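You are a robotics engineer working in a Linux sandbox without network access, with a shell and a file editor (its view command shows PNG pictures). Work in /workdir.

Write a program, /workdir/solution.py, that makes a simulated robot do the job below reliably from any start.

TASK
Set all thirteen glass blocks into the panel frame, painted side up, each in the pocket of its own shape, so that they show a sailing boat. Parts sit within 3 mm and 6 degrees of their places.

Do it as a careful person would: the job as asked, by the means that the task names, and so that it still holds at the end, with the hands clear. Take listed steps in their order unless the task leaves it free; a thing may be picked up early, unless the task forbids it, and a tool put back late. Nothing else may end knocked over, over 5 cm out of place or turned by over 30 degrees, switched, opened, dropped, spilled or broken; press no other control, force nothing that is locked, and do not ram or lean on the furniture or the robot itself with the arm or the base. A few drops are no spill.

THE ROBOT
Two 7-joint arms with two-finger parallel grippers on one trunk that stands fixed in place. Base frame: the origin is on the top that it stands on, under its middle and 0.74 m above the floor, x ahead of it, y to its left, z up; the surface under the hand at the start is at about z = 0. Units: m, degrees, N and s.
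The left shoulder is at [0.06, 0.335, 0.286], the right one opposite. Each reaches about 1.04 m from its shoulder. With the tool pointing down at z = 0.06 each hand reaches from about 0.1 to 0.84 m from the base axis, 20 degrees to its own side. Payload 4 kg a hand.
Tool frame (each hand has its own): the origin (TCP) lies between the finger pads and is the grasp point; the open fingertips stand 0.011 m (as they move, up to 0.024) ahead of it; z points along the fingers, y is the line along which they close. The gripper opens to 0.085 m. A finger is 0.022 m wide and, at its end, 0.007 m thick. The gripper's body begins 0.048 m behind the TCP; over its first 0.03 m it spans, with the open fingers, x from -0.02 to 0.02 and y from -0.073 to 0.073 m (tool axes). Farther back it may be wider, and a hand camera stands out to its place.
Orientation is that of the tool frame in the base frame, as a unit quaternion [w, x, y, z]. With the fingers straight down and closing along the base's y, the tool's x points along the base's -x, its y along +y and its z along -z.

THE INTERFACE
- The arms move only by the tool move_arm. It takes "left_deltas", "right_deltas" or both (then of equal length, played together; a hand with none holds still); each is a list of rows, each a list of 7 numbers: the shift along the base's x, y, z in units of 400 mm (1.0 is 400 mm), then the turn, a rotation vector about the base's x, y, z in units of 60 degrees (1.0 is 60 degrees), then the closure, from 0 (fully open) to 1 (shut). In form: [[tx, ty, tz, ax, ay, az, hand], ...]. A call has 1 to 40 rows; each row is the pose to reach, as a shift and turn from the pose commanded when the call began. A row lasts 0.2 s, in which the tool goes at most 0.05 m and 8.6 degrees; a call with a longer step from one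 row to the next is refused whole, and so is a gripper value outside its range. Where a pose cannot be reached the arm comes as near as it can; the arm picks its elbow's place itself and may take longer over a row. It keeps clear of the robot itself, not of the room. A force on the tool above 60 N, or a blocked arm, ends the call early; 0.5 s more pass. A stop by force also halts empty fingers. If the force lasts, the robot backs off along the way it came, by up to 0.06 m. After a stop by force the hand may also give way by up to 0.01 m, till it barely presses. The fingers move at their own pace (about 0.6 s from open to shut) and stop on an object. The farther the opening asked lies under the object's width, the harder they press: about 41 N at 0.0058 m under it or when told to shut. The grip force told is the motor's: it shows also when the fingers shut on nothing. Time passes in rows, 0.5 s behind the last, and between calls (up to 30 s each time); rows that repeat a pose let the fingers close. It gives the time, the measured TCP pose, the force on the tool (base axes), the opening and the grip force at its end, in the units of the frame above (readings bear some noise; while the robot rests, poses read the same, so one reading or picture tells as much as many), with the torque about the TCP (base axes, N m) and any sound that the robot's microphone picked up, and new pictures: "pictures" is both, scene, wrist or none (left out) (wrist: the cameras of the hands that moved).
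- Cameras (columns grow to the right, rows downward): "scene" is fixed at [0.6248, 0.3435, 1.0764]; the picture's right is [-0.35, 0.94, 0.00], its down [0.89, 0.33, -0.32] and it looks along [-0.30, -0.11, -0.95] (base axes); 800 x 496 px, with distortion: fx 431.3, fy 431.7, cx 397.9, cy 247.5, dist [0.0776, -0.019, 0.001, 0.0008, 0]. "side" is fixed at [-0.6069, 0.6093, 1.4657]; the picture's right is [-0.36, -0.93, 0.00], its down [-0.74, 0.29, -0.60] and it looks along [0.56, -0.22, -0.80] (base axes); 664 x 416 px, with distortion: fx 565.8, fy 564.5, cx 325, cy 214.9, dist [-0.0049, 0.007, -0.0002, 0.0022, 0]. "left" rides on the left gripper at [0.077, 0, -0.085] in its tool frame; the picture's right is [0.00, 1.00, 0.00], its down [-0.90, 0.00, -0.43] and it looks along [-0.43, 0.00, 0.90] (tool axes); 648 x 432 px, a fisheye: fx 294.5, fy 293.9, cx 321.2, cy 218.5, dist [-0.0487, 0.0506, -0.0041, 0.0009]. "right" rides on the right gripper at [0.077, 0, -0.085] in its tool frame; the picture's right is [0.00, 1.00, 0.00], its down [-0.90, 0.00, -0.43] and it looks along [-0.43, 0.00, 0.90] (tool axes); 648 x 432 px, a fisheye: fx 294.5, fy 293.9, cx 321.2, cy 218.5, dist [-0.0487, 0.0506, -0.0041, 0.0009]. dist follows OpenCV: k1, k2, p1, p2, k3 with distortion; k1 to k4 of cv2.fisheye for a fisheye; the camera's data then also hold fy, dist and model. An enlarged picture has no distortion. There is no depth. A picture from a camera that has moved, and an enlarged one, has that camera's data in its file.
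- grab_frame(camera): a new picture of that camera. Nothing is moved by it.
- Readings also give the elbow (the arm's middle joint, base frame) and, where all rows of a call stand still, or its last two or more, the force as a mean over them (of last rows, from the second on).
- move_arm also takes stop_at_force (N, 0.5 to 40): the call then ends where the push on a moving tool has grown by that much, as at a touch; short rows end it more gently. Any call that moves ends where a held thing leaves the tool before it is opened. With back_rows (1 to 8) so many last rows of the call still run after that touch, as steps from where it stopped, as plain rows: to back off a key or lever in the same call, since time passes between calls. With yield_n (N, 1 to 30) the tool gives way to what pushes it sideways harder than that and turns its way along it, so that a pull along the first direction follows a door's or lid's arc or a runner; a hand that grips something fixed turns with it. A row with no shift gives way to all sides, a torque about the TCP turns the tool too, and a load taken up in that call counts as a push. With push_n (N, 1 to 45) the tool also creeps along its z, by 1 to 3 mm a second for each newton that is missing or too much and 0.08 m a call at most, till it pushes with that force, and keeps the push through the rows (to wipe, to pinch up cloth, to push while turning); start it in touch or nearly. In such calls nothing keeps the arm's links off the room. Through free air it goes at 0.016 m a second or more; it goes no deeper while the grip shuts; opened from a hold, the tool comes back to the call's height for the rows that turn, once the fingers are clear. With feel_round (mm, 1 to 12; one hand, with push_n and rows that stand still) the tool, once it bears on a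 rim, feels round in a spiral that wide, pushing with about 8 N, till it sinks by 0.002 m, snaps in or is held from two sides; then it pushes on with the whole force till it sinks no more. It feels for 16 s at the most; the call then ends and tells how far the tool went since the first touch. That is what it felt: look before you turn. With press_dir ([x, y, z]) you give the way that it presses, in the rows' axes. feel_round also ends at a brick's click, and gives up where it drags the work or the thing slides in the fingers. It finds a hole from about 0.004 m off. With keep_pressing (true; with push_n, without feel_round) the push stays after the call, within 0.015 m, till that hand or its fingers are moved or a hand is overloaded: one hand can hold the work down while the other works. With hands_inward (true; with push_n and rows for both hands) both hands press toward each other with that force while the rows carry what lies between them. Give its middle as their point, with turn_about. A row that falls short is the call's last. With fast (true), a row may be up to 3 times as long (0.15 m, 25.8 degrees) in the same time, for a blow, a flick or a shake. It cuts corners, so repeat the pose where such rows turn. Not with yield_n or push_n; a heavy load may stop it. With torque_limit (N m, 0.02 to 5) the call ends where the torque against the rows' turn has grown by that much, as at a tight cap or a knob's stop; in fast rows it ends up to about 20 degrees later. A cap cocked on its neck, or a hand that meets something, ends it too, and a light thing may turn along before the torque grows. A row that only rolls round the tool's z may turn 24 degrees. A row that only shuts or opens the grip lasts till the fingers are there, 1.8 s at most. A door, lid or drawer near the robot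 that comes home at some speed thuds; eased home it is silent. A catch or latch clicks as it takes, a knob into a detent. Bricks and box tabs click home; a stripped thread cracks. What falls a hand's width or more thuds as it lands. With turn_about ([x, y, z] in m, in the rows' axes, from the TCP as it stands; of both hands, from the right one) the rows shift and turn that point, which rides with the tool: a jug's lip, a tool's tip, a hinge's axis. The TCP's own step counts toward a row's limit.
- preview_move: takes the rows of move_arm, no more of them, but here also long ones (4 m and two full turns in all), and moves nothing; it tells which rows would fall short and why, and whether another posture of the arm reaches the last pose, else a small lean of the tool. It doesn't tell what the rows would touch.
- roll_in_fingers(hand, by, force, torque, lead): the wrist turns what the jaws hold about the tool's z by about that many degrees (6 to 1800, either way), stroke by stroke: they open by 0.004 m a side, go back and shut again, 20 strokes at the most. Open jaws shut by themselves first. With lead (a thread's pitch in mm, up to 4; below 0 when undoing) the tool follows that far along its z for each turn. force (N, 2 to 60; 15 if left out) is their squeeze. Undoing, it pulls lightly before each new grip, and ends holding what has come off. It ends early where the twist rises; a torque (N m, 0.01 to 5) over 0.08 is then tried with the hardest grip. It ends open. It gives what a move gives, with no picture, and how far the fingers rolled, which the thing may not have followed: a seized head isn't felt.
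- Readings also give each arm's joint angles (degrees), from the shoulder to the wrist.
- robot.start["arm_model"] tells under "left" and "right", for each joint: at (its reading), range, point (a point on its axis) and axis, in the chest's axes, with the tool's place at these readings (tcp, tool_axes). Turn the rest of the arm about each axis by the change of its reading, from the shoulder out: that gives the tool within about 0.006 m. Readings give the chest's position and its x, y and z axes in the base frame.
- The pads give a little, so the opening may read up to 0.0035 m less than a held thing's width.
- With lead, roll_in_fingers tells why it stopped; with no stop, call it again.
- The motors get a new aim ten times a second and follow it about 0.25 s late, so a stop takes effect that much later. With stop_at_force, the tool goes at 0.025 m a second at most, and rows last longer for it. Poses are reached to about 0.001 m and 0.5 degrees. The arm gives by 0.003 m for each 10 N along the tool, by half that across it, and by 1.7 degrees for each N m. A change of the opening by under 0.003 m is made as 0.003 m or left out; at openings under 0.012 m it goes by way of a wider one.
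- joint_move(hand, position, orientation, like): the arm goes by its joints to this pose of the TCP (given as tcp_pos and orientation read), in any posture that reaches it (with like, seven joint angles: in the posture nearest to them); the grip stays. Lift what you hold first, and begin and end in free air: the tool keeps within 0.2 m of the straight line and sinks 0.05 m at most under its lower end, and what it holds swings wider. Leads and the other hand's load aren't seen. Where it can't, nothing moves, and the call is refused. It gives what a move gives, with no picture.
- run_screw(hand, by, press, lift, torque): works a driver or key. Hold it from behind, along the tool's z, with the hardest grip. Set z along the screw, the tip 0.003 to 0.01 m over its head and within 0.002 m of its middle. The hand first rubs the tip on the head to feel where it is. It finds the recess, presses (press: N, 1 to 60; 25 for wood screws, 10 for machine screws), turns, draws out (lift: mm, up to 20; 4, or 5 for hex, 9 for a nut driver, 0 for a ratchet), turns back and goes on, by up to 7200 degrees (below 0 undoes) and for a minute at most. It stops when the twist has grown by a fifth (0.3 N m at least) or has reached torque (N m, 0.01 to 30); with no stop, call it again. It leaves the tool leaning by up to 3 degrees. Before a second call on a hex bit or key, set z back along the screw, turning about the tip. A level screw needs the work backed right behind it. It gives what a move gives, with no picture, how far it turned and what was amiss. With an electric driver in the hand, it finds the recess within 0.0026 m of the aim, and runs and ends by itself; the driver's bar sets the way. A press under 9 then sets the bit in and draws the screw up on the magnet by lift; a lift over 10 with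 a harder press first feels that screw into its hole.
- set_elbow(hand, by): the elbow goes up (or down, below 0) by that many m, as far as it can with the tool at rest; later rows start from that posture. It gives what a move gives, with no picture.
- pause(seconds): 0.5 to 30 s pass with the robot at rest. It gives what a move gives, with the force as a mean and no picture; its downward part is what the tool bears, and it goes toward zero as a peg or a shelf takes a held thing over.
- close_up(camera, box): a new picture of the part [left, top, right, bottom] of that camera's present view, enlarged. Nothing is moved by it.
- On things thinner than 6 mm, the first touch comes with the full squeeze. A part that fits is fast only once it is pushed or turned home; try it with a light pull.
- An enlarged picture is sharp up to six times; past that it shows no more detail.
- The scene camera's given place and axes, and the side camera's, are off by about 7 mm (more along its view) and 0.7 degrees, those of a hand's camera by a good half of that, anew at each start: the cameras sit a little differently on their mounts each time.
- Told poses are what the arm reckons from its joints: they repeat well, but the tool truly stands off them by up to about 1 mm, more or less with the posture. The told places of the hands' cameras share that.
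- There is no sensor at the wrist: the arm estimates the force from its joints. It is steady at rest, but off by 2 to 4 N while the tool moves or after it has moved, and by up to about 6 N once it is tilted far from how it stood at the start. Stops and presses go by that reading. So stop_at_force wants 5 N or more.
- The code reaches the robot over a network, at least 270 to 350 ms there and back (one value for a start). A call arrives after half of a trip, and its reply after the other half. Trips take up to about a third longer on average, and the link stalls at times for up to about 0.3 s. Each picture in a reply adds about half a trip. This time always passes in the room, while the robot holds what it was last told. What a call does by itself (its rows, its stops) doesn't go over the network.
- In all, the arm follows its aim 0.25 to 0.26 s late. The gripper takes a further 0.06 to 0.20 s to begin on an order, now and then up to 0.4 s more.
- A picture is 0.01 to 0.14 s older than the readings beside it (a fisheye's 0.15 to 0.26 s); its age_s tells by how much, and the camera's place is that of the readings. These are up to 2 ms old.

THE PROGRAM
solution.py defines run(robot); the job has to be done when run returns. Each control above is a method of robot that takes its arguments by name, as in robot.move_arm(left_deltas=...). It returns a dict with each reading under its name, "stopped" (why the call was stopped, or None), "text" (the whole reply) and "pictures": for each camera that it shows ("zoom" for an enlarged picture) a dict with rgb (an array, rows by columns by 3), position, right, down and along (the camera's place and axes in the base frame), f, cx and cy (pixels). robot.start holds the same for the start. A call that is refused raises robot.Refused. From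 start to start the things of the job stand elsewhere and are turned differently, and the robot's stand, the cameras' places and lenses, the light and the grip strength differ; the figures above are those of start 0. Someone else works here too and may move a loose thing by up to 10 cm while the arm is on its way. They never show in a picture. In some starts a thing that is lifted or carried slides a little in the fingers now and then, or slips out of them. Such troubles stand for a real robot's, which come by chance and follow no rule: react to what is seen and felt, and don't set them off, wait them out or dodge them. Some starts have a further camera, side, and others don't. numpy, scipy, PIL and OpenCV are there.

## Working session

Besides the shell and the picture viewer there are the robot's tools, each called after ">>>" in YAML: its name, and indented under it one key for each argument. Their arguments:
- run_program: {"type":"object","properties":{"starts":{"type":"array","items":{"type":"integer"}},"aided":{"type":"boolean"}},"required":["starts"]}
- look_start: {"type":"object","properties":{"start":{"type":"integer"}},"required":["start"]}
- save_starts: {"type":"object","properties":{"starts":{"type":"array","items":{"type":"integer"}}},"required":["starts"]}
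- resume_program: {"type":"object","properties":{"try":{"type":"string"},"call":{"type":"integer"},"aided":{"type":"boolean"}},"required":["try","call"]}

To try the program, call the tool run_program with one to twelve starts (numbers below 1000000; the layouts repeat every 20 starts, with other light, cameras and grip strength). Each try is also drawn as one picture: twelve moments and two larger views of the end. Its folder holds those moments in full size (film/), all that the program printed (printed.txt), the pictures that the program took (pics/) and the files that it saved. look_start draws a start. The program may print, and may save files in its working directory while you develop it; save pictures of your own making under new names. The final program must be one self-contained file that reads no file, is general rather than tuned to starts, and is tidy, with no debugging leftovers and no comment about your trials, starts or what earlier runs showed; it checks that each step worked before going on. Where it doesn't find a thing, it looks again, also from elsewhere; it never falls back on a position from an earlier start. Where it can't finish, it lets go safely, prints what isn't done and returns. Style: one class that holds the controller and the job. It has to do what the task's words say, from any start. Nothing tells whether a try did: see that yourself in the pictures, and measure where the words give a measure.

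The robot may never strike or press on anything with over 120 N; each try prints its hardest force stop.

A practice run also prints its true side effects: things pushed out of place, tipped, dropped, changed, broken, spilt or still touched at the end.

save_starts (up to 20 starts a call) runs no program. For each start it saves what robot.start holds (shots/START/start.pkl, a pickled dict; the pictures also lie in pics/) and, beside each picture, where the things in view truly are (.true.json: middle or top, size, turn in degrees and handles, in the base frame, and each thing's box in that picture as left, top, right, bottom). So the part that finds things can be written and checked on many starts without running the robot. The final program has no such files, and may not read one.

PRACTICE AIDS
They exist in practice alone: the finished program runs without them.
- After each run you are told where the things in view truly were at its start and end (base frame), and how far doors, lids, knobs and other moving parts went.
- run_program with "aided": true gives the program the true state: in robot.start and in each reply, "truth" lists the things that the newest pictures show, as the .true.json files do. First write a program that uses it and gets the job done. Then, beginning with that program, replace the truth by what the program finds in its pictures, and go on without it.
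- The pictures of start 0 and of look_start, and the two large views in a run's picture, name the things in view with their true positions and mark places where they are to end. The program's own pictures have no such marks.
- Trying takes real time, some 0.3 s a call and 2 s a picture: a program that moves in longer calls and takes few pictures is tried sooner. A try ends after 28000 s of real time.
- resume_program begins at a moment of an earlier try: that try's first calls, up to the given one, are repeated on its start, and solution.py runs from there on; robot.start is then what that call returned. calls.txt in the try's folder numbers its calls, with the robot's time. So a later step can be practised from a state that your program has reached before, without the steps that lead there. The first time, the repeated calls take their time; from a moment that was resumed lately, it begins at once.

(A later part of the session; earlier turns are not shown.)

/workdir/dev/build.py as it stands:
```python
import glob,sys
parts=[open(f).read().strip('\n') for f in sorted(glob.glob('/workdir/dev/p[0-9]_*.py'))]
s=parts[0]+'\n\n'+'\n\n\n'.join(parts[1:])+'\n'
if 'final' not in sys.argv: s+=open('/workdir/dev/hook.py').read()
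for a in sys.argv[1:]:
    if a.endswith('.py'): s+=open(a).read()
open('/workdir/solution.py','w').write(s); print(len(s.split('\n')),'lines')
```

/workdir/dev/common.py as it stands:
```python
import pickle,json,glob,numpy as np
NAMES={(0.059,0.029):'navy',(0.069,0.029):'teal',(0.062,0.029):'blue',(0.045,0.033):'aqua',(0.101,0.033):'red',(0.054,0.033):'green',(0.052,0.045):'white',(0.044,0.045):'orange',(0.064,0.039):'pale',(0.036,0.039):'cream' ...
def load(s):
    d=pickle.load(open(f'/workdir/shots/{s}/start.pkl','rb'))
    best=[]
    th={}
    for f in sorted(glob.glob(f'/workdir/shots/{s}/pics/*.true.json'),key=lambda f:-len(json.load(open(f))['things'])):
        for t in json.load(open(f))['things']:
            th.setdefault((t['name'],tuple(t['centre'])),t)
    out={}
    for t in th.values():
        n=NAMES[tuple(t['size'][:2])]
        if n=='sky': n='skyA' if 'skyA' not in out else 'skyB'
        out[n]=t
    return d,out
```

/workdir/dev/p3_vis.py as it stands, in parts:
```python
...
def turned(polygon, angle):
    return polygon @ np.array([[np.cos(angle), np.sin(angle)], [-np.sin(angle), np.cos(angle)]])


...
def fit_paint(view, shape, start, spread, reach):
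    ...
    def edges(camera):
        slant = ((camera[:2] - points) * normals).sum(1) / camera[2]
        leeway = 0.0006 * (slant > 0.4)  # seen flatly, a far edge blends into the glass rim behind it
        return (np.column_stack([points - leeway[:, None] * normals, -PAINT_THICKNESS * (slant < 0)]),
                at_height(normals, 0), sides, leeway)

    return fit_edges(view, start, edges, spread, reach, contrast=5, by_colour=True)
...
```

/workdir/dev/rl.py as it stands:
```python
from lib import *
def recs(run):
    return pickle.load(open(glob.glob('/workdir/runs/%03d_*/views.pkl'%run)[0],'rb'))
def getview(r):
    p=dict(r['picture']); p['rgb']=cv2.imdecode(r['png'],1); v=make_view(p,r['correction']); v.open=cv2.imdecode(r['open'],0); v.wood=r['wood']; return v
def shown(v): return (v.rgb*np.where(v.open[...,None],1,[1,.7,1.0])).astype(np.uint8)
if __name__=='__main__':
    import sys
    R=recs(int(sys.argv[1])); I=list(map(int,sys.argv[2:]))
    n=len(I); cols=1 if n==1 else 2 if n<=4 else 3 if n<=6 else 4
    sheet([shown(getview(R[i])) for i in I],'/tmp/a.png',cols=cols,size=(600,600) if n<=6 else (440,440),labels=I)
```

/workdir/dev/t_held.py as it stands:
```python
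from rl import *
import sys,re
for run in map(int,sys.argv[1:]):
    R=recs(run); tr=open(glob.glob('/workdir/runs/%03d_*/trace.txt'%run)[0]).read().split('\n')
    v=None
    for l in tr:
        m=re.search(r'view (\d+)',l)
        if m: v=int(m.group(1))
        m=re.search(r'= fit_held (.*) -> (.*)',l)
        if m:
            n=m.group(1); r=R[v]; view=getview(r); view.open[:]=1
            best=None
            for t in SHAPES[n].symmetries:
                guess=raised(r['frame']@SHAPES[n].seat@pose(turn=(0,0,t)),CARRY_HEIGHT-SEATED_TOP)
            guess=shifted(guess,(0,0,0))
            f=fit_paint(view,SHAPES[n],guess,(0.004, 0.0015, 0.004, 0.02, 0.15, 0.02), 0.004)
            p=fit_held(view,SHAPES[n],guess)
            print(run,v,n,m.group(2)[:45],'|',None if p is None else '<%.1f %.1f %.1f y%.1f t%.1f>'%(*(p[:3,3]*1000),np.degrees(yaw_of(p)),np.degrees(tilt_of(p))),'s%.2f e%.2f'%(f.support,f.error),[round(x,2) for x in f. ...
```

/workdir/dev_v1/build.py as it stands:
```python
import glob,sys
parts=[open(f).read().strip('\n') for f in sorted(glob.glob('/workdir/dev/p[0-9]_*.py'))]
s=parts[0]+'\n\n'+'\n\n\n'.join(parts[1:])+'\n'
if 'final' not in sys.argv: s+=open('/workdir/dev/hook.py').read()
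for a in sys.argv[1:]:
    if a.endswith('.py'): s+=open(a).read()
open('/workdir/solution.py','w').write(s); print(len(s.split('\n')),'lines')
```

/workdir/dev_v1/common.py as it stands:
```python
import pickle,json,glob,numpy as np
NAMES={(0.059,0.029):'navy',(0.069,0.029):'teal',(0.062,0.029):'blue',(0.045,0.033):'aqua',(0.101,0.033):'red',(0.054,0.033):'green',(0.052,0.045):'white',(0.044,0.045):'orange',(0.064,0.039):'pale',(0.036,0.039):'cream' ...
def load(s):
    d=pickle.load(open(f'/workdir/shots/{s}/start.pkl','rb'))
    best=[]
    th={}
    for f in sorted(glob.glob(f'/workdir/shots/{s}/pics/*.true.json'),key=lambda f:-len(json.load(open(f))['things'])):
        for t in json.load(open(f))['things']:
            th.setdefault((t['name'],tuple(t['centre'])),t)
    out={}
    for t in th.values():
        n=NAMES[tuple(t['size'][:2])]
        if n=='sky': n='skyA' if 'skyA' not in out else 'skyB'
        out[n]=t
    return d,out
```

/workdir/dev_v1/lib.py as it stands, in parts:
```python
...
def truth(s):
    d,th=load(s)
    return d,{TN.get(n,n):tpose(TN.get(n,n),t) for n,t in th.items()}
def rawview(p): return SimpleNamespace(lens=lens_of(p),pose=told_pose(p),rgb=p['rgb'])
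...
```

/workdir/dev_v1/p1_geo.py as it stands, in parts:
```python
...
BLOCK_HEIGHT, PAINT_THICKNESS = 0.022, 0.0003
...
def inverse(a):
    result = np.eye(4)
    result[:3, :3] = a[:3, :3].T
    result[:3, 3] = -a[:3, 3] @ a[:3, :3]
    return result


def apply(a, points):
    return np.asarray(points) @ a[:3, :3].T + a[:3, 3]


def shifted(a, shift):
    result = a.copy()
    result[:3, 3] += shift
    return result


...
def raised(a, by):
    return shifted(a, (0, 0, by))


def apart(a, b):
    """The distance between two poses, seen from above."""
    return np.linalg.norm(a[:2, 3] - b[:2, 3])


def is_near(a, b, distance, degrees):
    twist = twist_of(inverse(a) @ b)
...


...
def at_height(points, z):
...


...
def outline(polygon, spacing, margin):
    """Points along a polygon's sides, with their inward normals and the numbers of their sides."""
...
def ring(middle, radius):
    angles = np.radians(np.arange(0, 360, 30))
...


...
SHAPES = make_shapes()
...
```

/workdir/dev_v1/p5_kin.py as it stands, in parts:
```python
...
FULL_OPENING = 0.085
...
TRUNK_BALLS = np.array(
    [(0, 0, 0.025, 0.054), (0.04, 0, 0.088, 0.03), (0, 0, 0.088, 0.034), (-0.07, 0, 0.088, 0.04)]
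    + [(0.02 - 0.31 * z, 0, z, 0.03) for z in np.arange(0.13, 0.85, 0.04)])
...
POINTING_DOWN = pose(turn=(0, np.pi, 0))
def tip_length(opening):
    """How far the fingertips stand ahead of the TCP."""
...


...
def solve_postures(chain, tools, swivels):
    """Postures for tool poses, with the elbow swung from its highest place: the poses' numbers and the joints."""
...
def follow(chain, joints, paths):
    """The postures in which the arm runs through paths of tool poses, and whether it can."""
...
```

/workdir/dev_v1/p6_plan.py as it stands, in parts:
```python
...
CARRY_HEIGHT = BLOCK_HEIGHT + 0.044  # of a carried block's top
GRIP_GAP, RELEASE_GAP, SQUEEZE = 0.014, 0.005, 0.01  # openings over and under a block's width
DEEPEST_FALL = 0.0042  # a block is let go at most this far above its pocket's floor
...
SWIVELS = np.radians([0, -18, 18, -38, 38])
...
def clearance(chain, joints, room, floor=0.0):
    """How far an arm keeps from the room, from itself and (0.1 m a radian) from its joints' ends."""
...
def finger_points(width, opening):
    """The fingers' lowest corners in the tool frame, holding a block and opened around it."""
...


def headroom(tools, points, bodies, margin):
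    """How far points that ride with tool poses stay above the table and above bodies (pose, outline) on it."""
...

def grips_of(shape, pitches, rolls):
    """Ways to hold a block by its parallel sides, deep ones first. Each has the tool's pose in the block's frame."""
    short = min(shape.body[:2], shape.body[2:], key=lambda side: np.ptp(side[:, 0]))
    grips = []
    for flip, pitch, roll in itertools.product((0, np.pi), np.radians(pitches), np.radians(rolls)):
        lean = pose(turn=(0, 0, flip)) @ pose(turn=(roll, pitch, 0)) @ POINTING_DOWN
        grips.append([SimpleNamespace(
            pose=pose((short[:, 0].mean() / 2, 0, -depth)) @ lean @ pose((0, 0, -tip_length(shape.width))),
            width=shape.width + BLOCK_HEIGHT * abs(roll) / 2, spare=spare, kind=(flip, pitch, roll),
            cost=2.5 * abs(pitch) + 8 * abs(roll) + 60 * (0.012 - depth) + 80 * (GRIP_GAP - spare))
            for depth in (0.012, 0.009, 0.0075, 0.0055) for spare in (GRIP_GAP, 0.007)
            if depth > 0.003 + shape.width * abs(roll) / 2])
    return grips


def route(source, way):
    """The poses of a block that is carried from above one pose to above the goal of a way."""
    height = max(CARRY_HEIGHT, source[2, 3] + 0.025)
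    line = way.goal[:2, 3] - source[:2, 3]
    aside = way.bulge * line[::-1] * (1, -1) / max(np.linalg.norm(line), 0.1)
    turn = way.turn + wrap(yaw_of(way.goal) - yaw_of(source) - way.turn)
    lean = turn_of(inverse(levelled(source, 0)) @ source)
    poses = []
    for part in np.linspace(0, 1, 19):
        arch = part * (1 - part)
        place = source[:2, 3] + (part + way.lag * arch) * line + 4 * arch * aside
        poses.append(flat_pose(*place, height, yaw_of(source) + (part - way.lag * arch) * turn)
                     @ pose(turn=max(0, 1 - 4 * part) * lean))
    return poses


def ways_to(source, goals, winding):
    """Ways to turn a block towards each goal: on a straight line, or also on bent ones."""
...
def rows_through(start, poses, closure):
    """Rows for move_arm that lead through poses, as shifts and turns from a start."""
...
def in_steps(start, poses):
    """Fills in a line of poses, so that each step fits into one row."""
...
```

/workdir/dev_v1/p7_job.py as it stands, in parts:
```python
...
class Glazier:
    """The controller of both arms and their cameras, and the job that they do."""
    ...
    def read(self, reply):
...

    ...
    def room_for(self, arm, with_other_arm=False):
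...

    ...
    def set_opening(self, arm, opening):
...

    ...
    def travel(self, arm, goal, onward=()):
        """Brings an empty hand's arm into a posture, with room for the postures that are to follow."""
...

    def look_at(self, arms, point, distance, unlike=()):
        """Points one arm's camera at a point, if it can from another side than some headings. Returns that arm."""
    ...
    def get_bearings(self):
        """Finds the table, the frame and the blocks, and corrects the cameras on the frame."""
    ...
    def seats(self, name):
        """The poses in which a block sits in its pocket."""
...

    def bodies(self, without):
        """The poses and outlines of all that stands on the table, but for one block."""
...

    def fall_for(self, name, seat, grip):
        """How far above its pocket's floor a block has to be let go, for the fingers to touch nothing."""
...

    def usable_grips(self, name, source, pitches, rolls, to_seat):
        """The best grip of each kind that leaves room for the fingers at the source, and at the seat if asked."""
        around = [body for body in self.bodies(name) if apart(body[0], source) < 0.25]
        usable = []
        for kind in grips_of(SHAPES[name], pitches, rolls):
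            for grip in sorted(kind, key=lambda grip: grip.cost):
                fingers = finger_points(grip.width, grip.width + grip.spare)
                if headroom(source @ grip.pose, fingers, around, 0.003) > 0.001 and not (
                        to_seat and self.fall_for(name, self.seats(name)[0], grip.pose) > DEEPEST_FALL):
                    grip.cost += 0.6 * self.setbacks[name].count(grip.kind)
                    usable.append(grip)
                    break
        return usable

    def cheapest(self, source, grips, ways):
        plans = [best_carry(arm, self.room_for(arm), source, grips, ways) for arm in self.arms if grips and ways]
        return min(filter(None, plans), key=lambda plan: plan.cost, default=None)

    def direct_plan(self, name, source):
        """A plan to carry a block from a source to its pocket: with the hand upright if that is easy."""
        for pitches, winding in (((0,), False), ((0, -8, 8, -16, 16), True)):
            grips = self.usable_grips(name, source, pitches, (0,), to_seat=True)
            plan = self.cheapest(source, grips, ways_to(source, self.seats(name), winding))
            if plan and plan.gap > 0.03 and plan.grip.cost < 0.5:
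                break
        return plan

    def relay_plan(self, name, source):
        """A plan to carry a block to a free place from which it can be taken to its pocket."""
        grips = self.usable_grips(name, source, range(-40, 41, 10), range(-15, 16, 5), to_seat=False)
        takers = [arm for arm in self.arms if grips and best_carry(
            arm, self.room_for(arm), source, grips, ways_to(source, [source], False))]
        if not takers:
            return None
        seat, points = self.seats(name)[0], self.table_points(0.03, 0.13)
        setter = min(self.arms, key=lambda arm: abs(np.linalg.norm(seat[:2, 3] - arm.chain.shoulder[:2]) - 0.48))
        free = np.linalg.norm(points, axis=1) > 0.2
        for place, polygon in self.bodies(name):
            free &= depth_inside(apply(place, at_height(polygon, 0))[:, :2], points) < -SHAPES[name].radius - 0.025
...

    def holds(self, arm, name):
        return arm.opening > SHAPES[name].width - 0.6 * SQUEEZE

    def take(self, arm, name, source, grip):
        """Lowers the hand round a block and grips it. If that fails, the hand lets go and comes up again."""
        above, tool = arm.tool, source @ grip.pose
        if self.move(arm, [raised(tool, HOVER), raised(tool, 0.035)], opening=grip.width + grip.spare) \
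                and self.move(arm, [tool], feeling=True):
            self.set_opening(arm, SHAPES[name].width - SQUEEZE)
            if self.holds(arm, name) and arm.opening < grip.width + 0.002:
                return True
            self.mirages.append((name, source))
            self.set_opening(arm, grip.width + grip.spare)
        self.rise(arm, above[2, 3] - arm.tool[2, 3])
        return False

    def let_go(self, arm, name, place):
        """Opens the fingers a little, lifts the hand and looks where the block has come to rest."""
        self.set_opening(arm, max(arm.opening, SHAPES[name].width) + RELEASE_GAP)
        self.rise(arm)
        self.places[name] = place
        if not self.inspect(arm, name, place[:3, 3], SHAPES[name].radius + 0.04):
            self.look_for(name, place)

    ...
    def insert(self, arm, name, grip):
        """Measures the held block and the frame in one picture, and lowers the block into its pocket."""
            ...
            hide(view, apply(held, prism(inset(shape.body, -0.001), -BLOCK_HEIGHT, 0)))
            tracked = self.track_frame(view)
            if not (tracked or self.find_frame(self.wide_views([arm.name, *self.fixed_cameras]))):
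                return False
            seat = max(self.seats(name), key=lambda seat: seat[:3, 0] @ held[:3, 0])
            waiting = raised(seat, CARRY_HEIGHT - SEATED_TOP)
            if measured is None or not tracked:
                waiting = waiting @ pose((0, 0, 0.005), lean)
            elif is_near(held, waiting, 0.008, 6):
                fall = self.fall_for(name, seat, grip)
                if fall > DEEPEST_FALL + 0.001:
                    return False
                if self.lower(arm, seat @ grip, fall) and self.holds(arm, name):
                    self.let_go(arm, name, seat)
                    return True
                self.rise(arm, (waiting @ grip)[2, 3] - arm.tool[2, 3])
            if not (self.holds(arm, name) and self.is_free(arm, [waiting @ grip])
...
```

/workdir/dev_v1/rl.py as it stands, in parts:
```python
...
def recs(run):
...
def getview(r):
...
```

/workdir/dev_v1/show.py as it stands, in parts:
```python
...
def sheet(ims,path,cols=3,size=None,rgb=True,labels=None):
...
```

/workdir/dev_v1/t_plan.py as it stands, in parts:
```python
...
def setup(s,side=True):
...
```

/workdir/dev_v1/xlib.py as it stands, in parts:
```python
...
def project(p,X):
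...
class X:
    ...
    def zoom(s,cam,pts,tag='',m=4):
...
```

View /tmp/a.png

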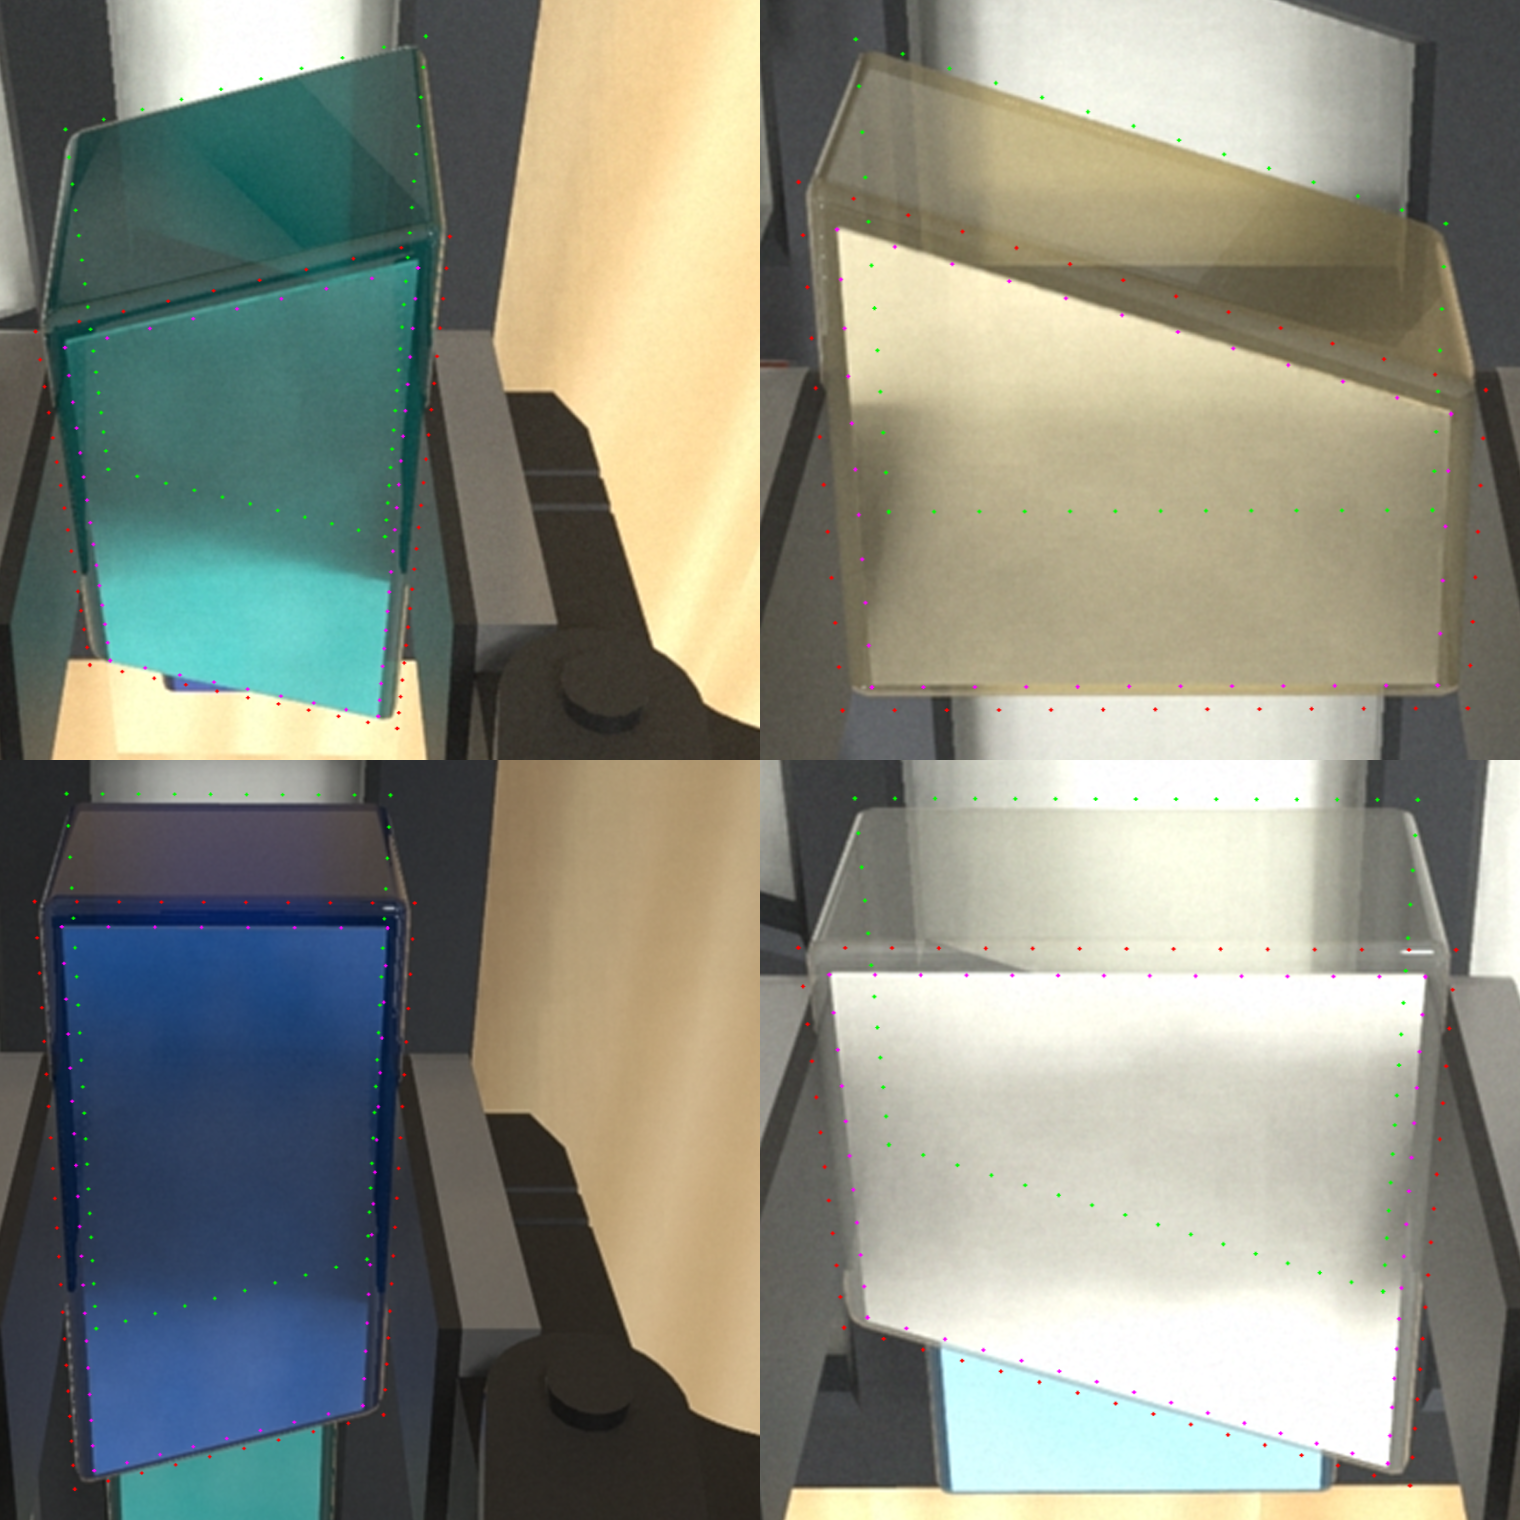

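```bash
cd /workdir/dev; python3 - <<'E'
s=open('p3_vis.py').read()
s=s.replace('''        leeway = 0.0006 * (slant > 0.4)  # seen flatly, a far edge blends into the glass rim behind it
        return (np.column_stack([points - leeway[:, None] * normals, -PAINT_THICKNESS * (slant < 0)]),
                at_height(normals, 0), sides, leeway)
''','''        # Seen flatly, a far edge blends into the glass rim behind it, and a near one shows its thickness.
        rim = 0.0006 * (slant > 0.4)
        return (np.column_stack([points - rim[:, None] * normals, -PAINT_THICKNESS * (slant < 0)]),
                at_height(normals, 0), sides, rim + PAINT_THICKNESS / 2 * np.maximum(-slant - 0.4, 0))
''')
open('p3_vis.py','w').write(s)

s=open('p6_plan.py').read()
a=s.index('def grips_of'); b=s.index('def route')
s=s[:a]+'''def grips_of(shape, skews, pitches, rolls):
    """Kinds of grip on a block, each in several depths. A grip has the tool's pose in the block's frame.

    The fingers close on the parallel sides, or askew, so that the block turns into them.
    """
    short = min(shape.body[:2], shape.body[2:], key=lambda side: np.ptp(side[:, 0]))
    middle = np.array([short[:, 0].mean() / 2, 0])
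    kinds = []
    for skew in np.radians(skews):
        x, y = turned(outline(shape.body - middle, 0.001, 0)[0], -skew).T
        span = 2 * np.abs(y[np.abs(x) < 0.014]).max()
        for flip, pitch, roll in itertools.product((0, np.pi), np.radians(pitches), np.radians(rolls)):
            lean = pose(turn=(0, 0, flip + skew)) @ pose(turn=(roll, pitch, 0)) @ POINTING_DOWN
            width = span + BLOCK_HEIGHT * abs(roll) / 2
            cost = 3 * abs(skew) + max(2.5 * pitch, -4 * pitch) + 8 * abs(roll)
            kinds.append([SimpleNamespace(
                pose=pose((*middle, -depth)) @ lean @ pose((0, 0, -tip_length(shape.width))), width=width,
                spare=spare, kind=(flip + skew, pitch, roll), cost=cost + 60 * (0.012 - depth) + 80 * (GRIP_GAP - spare))
                for depth in (0.012, 0.009, 0.0075, 0.0055) for spare in (GRIP_GAP, 0.007)
                if depth > 0.003 + span * abs(roll) / 2 and width + spare < FULL_OPENING])
    return kinds


'''+s[b:]
s=s.replace("GRIP_GAP, RELEASE_GAP, SQUEEZE = 0.014, 0.005, 0.01  # openings over and under a block's width","GRIP_GAP, RELEASE_GAP = 0.014, 0.005  # openings over a block's width\nSQUEEZED = 0.013  # the opening asked for while a block is held")
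open('p6_plan.py','w').write(s)

s=open('p7_job.py').read()
a=s.index('    def usable_grips'); b=s.index('    def cheapest')
s=s[:a]+'''    def usable_grips(self, name, source, kinds, to_seat):
        """The best grip of each kind that leaves room for the fingers at the source, and at the seat if asked."""
        around = [body for body in self.bodies(name) if apart(body[0], source) < 0.25]
        usable = []
        for kind in kinds:
            for grip in sorted(kind, key=lambda grip: grip.cost):
                fingers = finger_points(grip.width, grip.width + grip.spare)
                if headroom(source @ grip.pose, fingers, around, 0.003) > 0.001 and not (
                        to_seat and self.fall_for(name, self.seats(name)[0], grip.pose) > DEEPEST_FALL):
                    grip.cost += 0.6 * self.setbacks[name].count(grip.kind)
                    usable.append(grip)
                    break
        return usable

'''+s[b:]
a=s.index('    def direct_plan'); b=s.index('        takers = [')
s=s[:a]+'''    def direct_plan(self, name, source):
        """A plan to carry a block from a source to its pocket: with the hand upright if that is easy."""
        for pitches, winding in (((0,), False), (range(-16, 49, 8), True)):
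            grips = self.usable_grips(name, source, grips_of(SHAPES[name], [0], pitches, [0]), to_seat=True)
            plan = self.cheapest(source, grips, ways_to(source, self.seats(name), winding))
            if plan and plan.gap > 0.03 and plan.grip.cost < 0.5:
                break
        return plan

    def relay_plan(self, name, source):
        """A plan to carry a block to a free place from which it can be taken to its pocket."""
        kinds = grips_of(SHAPES[name], (0, -25, 25, -50, 50, 90), range(-40, 51, 10), (0, -10, 10, -20, 20))
        grips = self.usable_grips(name, source, kinds, to_seat=False)
'''+s[b:]
s=s.replace("return arm.opening > SHAPES[name].width - 0.6 * SQUEEZE","return arm.opening > SQUEEZED + 0.004")
s=s.replace("def holds(self, arm, name):","def holds(self, arm):").replace("self.holds(arm, name)","self.holds(arm)")
s=s.replace("self.set_opening(arm, SHAPES[name].width - SQUEEZE)","self.set_opening(arm, SQUEEZED)")
s=s.replace("self.set_opening(arm, max(arm.opening, SHAPES[name].width) + RELEASE_GAP)","self.set_opening(arm, arm.opening + RELEASE_GAP)")
s=s.replace("elif is_near(held, waiting, 0.008, 6):","elif is_near(held, waiting, 0.012, 10):")
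open('p7_job.py','w').write(s)
E
python3 t_held.py 9 | head -4; (python3 t_plan.py 2 3 0 1 4 6 7 8 9 10 > /tmp/p1.txt &  python3 t_plan.py 11 5 12 13 14 15 16 17 18 19 > /tmp/p2.txt; wait); cat /tmp/p1.txt /tmp/p2.txt
```

```text
9 11 navy <410.3 275.4 65.8 y-134.4 t0.1>  | <410.3 275.4 65.7 y-134.4 t0.1> s0.92 e0.14 [0.86, 1.0, 0.89, 1.0]
9 14 teal None  | <360.4 224.8 66.8 y-134.1 t0.9> s0.81 e0.25 [0.79, 0.56, 0.9, 1.0]
9 15 teal None  | None s0.65 e0.25 [0.83, 0.44, 0.63, 0.44]
9 18 teal <361.7 225.6 66.0 y-134.0 t0.0>  | <361.7 225.6 66.1 y-134.0 t0.3> s0.94 e0.17 [0.83, 1.0, 1.0, 1.0]
2 2s jm 60 RELAY teal:r[50, 0] g24 | white:l[-8, 0] g25
3 3s jm 45 RELAY teal:r[40, 0] g15
0 1s jm 41 teal:l[16, 0] g16
1 2s jm 61 teal:l[-16, 0] g37 | orange:r[16, 0] g24 | RELAY aqua:l[40, 0] g27
4 1s jm 43 green:l[8, 0] g19
6 2s jm 54 RELAY blue:l[30, 0] g22 | left sky:r[-8, 0] g12
7 2s jm 51 teal:l[8, 0] g33 | blue:l[-8, 0] g29 | left sky:r[8, 0] g41 | yellow:r[24, 0] g37 | aqua:r[8, 0] g14 w
8 2s jm 55 teal:r[16, 0] g35 | right sky:l[8, 0] g31 | pale blue:l[8, 0] g41 | green:l[-8, 0] g16 w
9 2s jm 41 navy:r[16, 0] g31 | teal:l[16, 0] g33 | blue:l[24, 0] g23 | orange:l[8, 0] g34 | pale blue:r[8, 0] g34 | red:l[0, 0] g18
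10 1s jm 47 teal:l[0, 0] g21 | left sky:l[32, 0] g28 | right sky:r[-16, 0] g32 | pale blue:r[16, 0] g51
11 3s jm 50 left sky:r[32, 0] g11 | orange:r[8, 0] g29 | RELAY right sky:l[30, 0] g14 | right sky:l[16, 0] g11 | red:l[-8, 0] g19 | green:l[0, 0] g21
5 217s jm 56 skip navy | teal:l[0, 0] g22 | skip navy | blue:l[16, 0] g36 | skip navy | skip navy | white:l[8, 0] g44 | skip navy | orange:r[8, 0] g19 | skip navy | skip navy | skip navy | skip navy | skip navy | aqua:l[0, 0] g12 | skip navy | skip navy | green:l[-8, 0] g31 w | skip navy | STUCK ['navy']
12 1s jm 48 teal:l[-16, 0] g34 | blue:r[32, 0] g24 w | pale blue:r[8, 0] g36 | red:l[8, 0] g32
13 1s jm 44 navy:l[-8, 0] g19 | blue:r[8, 0] g29 | yellow:l[8, 0] g31 | aqua:l[-8, 0] g33
14 5s jm 43 right sky:l[0, 0] g21 | RELAY pale blue:r[0, -10] g39 | pale blue:l[8, 0] g28 w | yellow:l[16, 0] g25
15 2s jm 41 navy:r[0, 0] g20 | teal:l[8, 0] g30 | left sky:l[8, 0] g33 | orange:l[24, 0] g42 | aqua:l[-8, 0] g22 | red:l[-8, 0] g18
16 1s jm 52 blue:l[24, 0] g31 | orange:l[-16, 0] g23 | right sky:r[-8, 0] g29
17 2s jm 60 blue:l[8, 0] g47 | aqua:l[-8, 0] g24 | green:l[24, 0] g17
18 5s jm 57 RELAY left sky:l[40, 0] g23 | orange:r[32, 0] g41 w | right sky:l[48, 0] g16 | cream:r[8, 0] g48 | yellow:l[24, 0] g29 w | green:l[8, 0] g25
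19 2s jm 47 teal:r[8, 0] g40 | RELAY red:l[0, -10] g39
```

```bash
cd /workdir/dev; cat > t_stuck2.py <<'E'
from t_plan import *
SW=np.radians(np.arange(-75,76,15))
g,T,_=setup(5); n='navy'; seat=g.seats(n)[0]
grips=g.usable_grips(n,g.places[n],grips_of(SHAPES[n],[0],range(-48,57,8),[0]),True)
for gr in grips:
    for arm in g.arms:
        row=[]
        for up in (0,.02,.037,.06,.08):
            i,q=solve_postures(arm.chain,[raised(seat,up)@gr.pose],SW)
            c=clearance(arm.chain,q,g.room_for(arm))*1000 if len(q) else np.array([-99])
            row.append(c.max())
        if max(row)>0: print(arm.name,np.degrees(gr.kind).round(),'cost %.2f'%gr.cost,np.round(row),np.degrees(q[c.argmax()]).round() if len(q) else '')
E
python3 t_stuck2.py; python3 - <<'E'
import sys; sys.path.insert(0,'/workdir/dev')
import os; os.chdir('/workdir/dev')
from lib import *
d,T=truth(5)
ims=[]
for c in ('scene','side','left','right'):
    p=d['pictures'][c]; v=rawview(p); im=p['rgb'].copy()
    uv=project(v,np.array([[0.04,0,0.06]]))[0]; k=4
    im=cv2.resize(im,None,fx=k,fy=k,interpolation=cv2.INTER_CUBIC)
    for b in TRUNK_BALLS[:7]:
        l=apply(inverse(v.pose),b[None,:3])[0]; u=(project(v,b[None,:3])[0]+.5)*k
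        cv2.circle(im,(int(u[0]),int(u[1])),int(k*v.lens.focus[0]*b[3]/(np.linalg.norm(l) if v.lens.fisheye else l[2])),(255,0,255),1,cv2.LINE_AA)
    x,y=np.clip(uv*k-380,0,np.array(im.shape[1::-1])-760).astype(int)
    ims.append(im[y:y+760,x:x+760])
sheet(ims,'/tmp/a.png',cols=2,size=(700,700))
E
```

```text
right [  0. -40.   0.] cost 2.97 [-15. -22. -18.  -9.   2.] [ 62.  68. -68.  84.  48. 108. -26.]
right [  0. -32.   0.] cost 2.41 [-22. -26. -19.  -8.   4.] [ 56.  74. -84.  91.  56. 111. -35.]
right [  0. -24.   0.] cost 1.68 [-26. -30. -21.  -8.   3.] [ 51.  71. -87.  99.  58. 104. -36.]
left [  0. -16.   0.] cost 1.12 [-29. -31. -20.  -7.   5.] [ 144.   25.   75.  142.  -59.   26. -134.]
right [  0. -16.   0.] cost 1.12 [-29. -31. -20.  -7.   5.] [ 45.  69. -90. 106.  60.  97. -37.]
left [ 0. -8.  0.] cost 0.56 [-29. -29. -18.  -6.   6.] [ 137.   27.   70.  134.  -45.   36. -147.]
right [ 0. -8.  0.] cost 0.56 [-29. -29. -18.  -6.   6.] [ 40.  67. -92. 113.  63.  90. -38.]
left [0. 0. 0.] cost 0.00 [-25. -25. -15.  -4.   7.] [ 128.   29.   64.  126.  -37.   46. -153.]
right [0. 0. 0.] cost 0.00 [-25. -25. -15.  -4.   7.] [ 33.  65. -95. 120.  66.  82. -40.]
left [0. 8. 0.] cost 0.35 [-19. -19. -11.  -3.   9.] [ 128.   42.   74.  119.  -43.   65. -144.]
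right [0. 8. 0.] cost 0.35 [-19. -19. -11.  -3.   9.] [ 27.  64. -97. 127.  70.  74. -41.]
left [ 0. 16.  0.] cost 0.70 [-12. -13.  -6.  -1.  10.] [ 113.   37.   51.  111.  -30.   65. -159.]
right [ 0. 16.  0.] cost 0.70 [-12. -13.  -6.  -1.  10.] [ 20.  64. -98. 133.  76.  66. -43.]
left [ 0. 24.  0.] cost 1.05 [-4. -6. -1.  1. 10.] [ 107.   41.   46.  103.  -28.   74. -161.]
right [ 0. 24.  0.] cost 1.05 [-4. -6. -1.  1.  9.] [ 11.  53. -89. 140.  83.  42. -43.]
left [ 0. 32.  0.] cost 1.58 [ 3.  1.  1.  3. 13.] [ 102.   46.   42.   96.  -26.   83. -163.]
left [ 0. 40.  0.] cost 1.93 [11.  7.  4.  5. 13.] [  98.   52.   39.   88.  -25.   92. -164.]
left [ 0. 48.  0.] cost 2.27 [18. 13.  7.  6. 14.] [ 102.   63.   52.   81.  -32.  106. -155.]
left [ 0. 56.  0.] cost 2.71 [21. 16.  9.  8. 14.] [  92.   63.   34.   74.  -23.  109. -166.]
left [180. -48.   0.] cost 3.53 [18. 13.  7.  6. 14.] [102.  63.  52.  81. -32. 106.  25.]
left [180. -40.   0.] cost 2.97 [11.  7.  4.  5. 13.] [ 98.  52.  39.  88. -25.  92.  16.]
left [180. -32.   0.] cost 2.41 [ 3.  1.  1.  3. 13.] [102.  46.  42.  96. -26.  83.  17.]
left [180. -24.   0.] cost 1.68 [-4. -6. -1.  1. 10.] [107.  41.  46. 103. -28.  74.  19.]
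right [180. -24.   0.] cost 1.68 [-4. -6. -1.  1.  9.] [ 11.  53. -89. 140.  83.  42. 137.]
left [180. -16.   0.] cost 1.12 [-12. -13.  -6.  -1.  10.] [113.  37.  51. 111. -30.  65.  21.]
right [180. -16.   0.] cost 1.12 [-12. -13.  -6.  -1.  10.] [ 20.  64. -98. 133.  76.  66. 137.]
left [180.  -8.   0.] cost 0.56 [-19. -19. -11.  -3.   9.] [128.  42.  74. 119. -43.  65.  36.]
right [180.  -8.   0.] cost 0.56 [-19. -19. -11.  -3.   9.] [ 27.  64. -97. 127.  70.  74. 139.]
left [180.   0.   0.] cost 0.00 [-25. -25. -15.  -4.   7.] [128.  29.  64. 126. -37.  46.  27.]
right [180.   0.   0.] cost 0.00 [-25. -25. -15.  -4.   7.] [ 33.  65. -95. 120.  66.  82. 140.]
left [180.   8.   0.] cost 0.35 [-29. -29. -18.  -6.   6.] [137.  27.  70. 134. -45.  36.  33.]
right [180.   8.   0.] cost 0.35 [-29. -29. -18.  -6.   6.] [ 40.  67. -92. 113.  63.  90. 142.]
left [180.  16.   0.] cost 0.70 [-29. -31. -20.  -7.   5.] [144.  25.  75. 142. -59.  26.  46.]
right [180.  16.   0.] cost 0.70 [-29. -31. -20.  -7.   5.] [ 45.  69. -90. 106.  60.  97. 143.]
right [180.  24.   0.] cost 1.05 [-26. -30. -21.  -8.   3.] [ 51.  71. -87.  99.  58. 104. 144.]
right [180.  32.   0.] cost 1.58 [-22. -26. -19.  -8.   4.] [ 56.  74. -84.  91.  56. 111. 145.]
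right [180.  40.   0.] cost 1.93 [-15. -22. -18.  -9.   2.] [ 62.  68. -68.  84.  48. 108. 154.]
```

View /tmp/a.png

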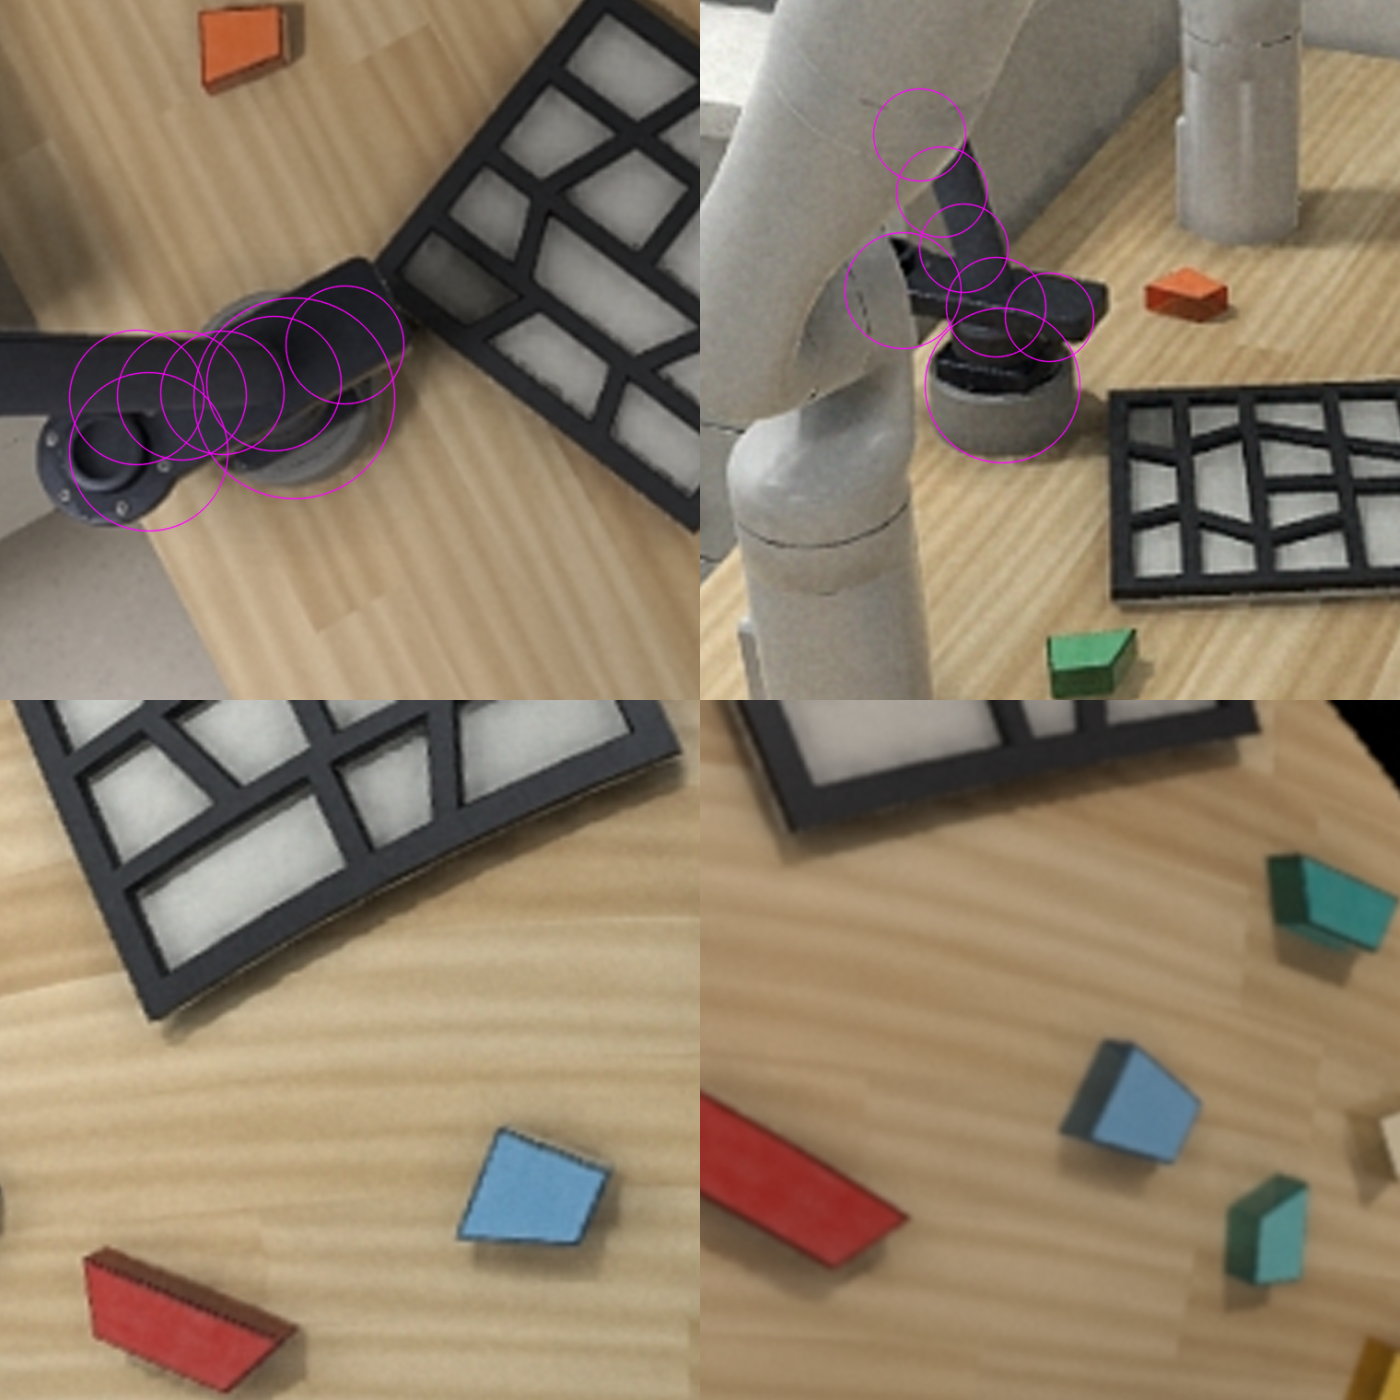

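```bash
cd /workdir/dev; cat > x_probe.py <<'E'

def _work(g):
    g.get_bearings()
    arm=g.arms[0]; hs=[]
    for k in range(4):
        a=g.look_at(g.arms,np.array([0.04,0,0.09]),0.22,hs)
        if a is None: continue
        hs.append(a.heading); g.zoom(a,ring(np.array([0.02,0,0.08]),0.11))
    n='navy'; seat=g.seats(n)[0]
    for kind in grips_of(SHAPES[n],[0],range(0,57,8),[0]):
        gr=kind[2]
        if gr.kind[0]: continue
        i,q=solve_postures(arm.chain,[shifted(seat,(0.08,0,0.08))@gr.pose],SWIVELS)
        c=clearance(arm.chain,q,g.room_for(arm))-0.003*np.abs(q[:,2])
        if not g.travel(arm,q[c.argmax()]): print('no travel',gr.kind); continue
        g.set_opening(arm,0.034)
        poses=[raised(seat,up)@gr.pose for up in (0.08,0.06,0.037,0.02,0.004)]
        post,able=follow(arm.chain,arm.joints[None],np.array([in_steps(arm.tool,poses[:1])+poses[1:]]))
        r=g.robot.preview_move(left_deltas=rows_through(arm.tool,poses,arm.closure))
        print(round(np.degrees(gr.kind[1])),(clearance(arm.chain,post,g.room_for(arm))[0,-5:]*1000).round(),r['text'][:700])
Glazier.work=_work
E
python3 build.py x_probe.py
```

```text
1584 lines
```

>>> run_program:
  starts: [5]
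  aided: true

```text
start 5: the program ran to its end; ended at 123 s after 57 calls; force stops 0; side effects: none; picture: runs/010_start5/film.png
truly, at the start (base frame, m): panel frame middle [0.206, -0.027, 0.008], turned -67.0 degrees; blue glass block middle [0.419, -0.215, 0.011], turned -48.0 degrees; teal glass block middle [0.323, 0.169, 0.011], turned -92.0 degrees; blue glass block middle [0.492, -0.279, 0.011], turned 89.0 degrees; teal glass block middle [0.468, 0.154, 0.011], turned -170.0 degrees; red glass block middle [0.476, -0.091, 0.011], turned 66.0 degrees; green glass block middle [0.167, -0.236, 0.011], turned -152.0 degrees; blue glass block middle [0.263, 0.319, 0.011], turned 89.0 degrees; white glass block middle [0.33, -0.35, 0.011], turned 125.0 degrees; orange glass block middle [0.068, 0.179, 0.011], turned -116.0 degrees; blue glass block middle [0.433, 0.064, 0.011], turned 156.0 degrees; blue glass block middle [0.585, -0.209, 0.011], turned 100.0 degrees; cream glass block middle [0.409, 0.231, 0.011], turned 42.0 degrees; yellow glass block middle [0.538, 0.297, 0.011], turned 81.0 degrees
truly, at the end (base frame, m): panel frame middle [0.206, -0.027, 0.008], turned -67.0 degrees; blue glass block middle [0.419, -0.215, 0.011], turned -48.0 degrees; teal glass block middle [0.323, 0.169, 0.011], turned -92.0 degrees; blue glass block middle [0.492, -0.279, 0.011], turned 89.0 degrees; teal glass block middle [0.468, 0.154, 0.011], turned -170.0 degrees; red glass block middle [0.476, -0.091, 0.011], turned 66.0 degrees; green glass block middle [0.167, -0.236, 0.011], turned -152.0 degrees; blue glass block middle [0.263, 0.319, 0.011], turned 89.0 degrees; white glass block middle [0.33, -0.35, 0.011], turned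 125.0 degrees; orange glass block middle [0.068, 0.179, 0.011], turned -116.0 degrees; blue glass block middle [0.433, 0.064, 0.011], turned 156.0 degrees; blue glass block middle [0.585, -0.209, 0.011], turned 100.0 degrees; cream glass block middle [0.409, 0.231, 0.011], turned 42.0 degrees; yellow glass block middle [0.538, 0.297, 0.011], turned 81.0 degrees
0 [ 10.  -2. -11. -22. -25.] every row is in reach
8 [ 12.  -0.  -7. -16. -19.] every row is in reach
16 [ 13.   2.  -3. -10. -11.] every row is in reach
24 [14.  3.  0. -4. -4.] every row is in reach
32 [14.  5.  3.  3.  4.] every row is in reach
40 [15.  6.  6.  9. 11.] every row is in reach
48 [15.  8.  8. 15. 19.] every row is in reach
56 [15.  9. 11. 18. 23.] every row is in reach
calls 57 views 14 robot time 122 real 71 cpu 6
```

```bash
cd /workdir/dev; grep -n "view \|solve_mount" ../runs/010_start5/trace.txt | cut -c1-200; cat > t_br.py <<'E'
from rl import *
R=recs(10); ims=[]
for i in range(len(R)-4,len(R)):
    v=getview(R[i]); im=v.rgb.astype(np.uint8).copy(); im=(255*(im/255.)**.6).astype(np.uint8)
    for b in TRUNK_BALLS[:7]:
        l=apply(inverse(v.pose),b[None,:3])[0]; u=project(v,b[None,:3])[0]
        cv2.circle(im,(int(u[0]),int(u[1])),int(v.lens.focus[0]*b[3]/l[2]),(255,0,255),1,cv2.LINE_AA)
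    ims.append(im); print(v.pose[:3,3])
sheet(ims,'/tmp/a.png',cols=2,size=(648,648))
E
python3 t_br.py
```

```text
1:  0    0.0 view 0 scene wide
2:  0    0.0 view 1 right wide
3:  0    0.0 view 2 left wide
4:  0    0.0 view 3 side wide
17:  3    5.9   view 4 left zoom
24:  5   11.9   view 5 left zoom
31:  7   18.3   view 6 left zoom
33:  7   18.3   = solve_mount <209.0 -27.3 15.0 y-67.4 t0.0> -> [<3.1 -0.2 4.8 y-0.2 t0.1>, <205.6 -29.0 15.0 y-67.3 t0.0>, 1.5307] 
44: 13   34.2   view 7 right zoom
51: 15   40.3   view 8 right zoom
58: 17   50.0   view 9 right zoom
60: 17   50.0   = solve_mount <200.9 -24.8 15.0 y-67.1 t0.0> -> [<-0.8 3.6 7.9 y0.1 t0.2>, <207.1 -28.9 15.0 y-67.2 t0.0>, 1.9764] 
68: 19   60.2 view 10 right zoom
78: 25   73.3 view 11 left zoom
84: 27   82.6 view 12 left zoom
90: 29   87.0 view 13 left zoom
[0.17  0.075 0.241]
[ 0.112 -0.136  0.241]
[-0.009  0.031  0.387]
[-0.014 -0.027  0.387]
```

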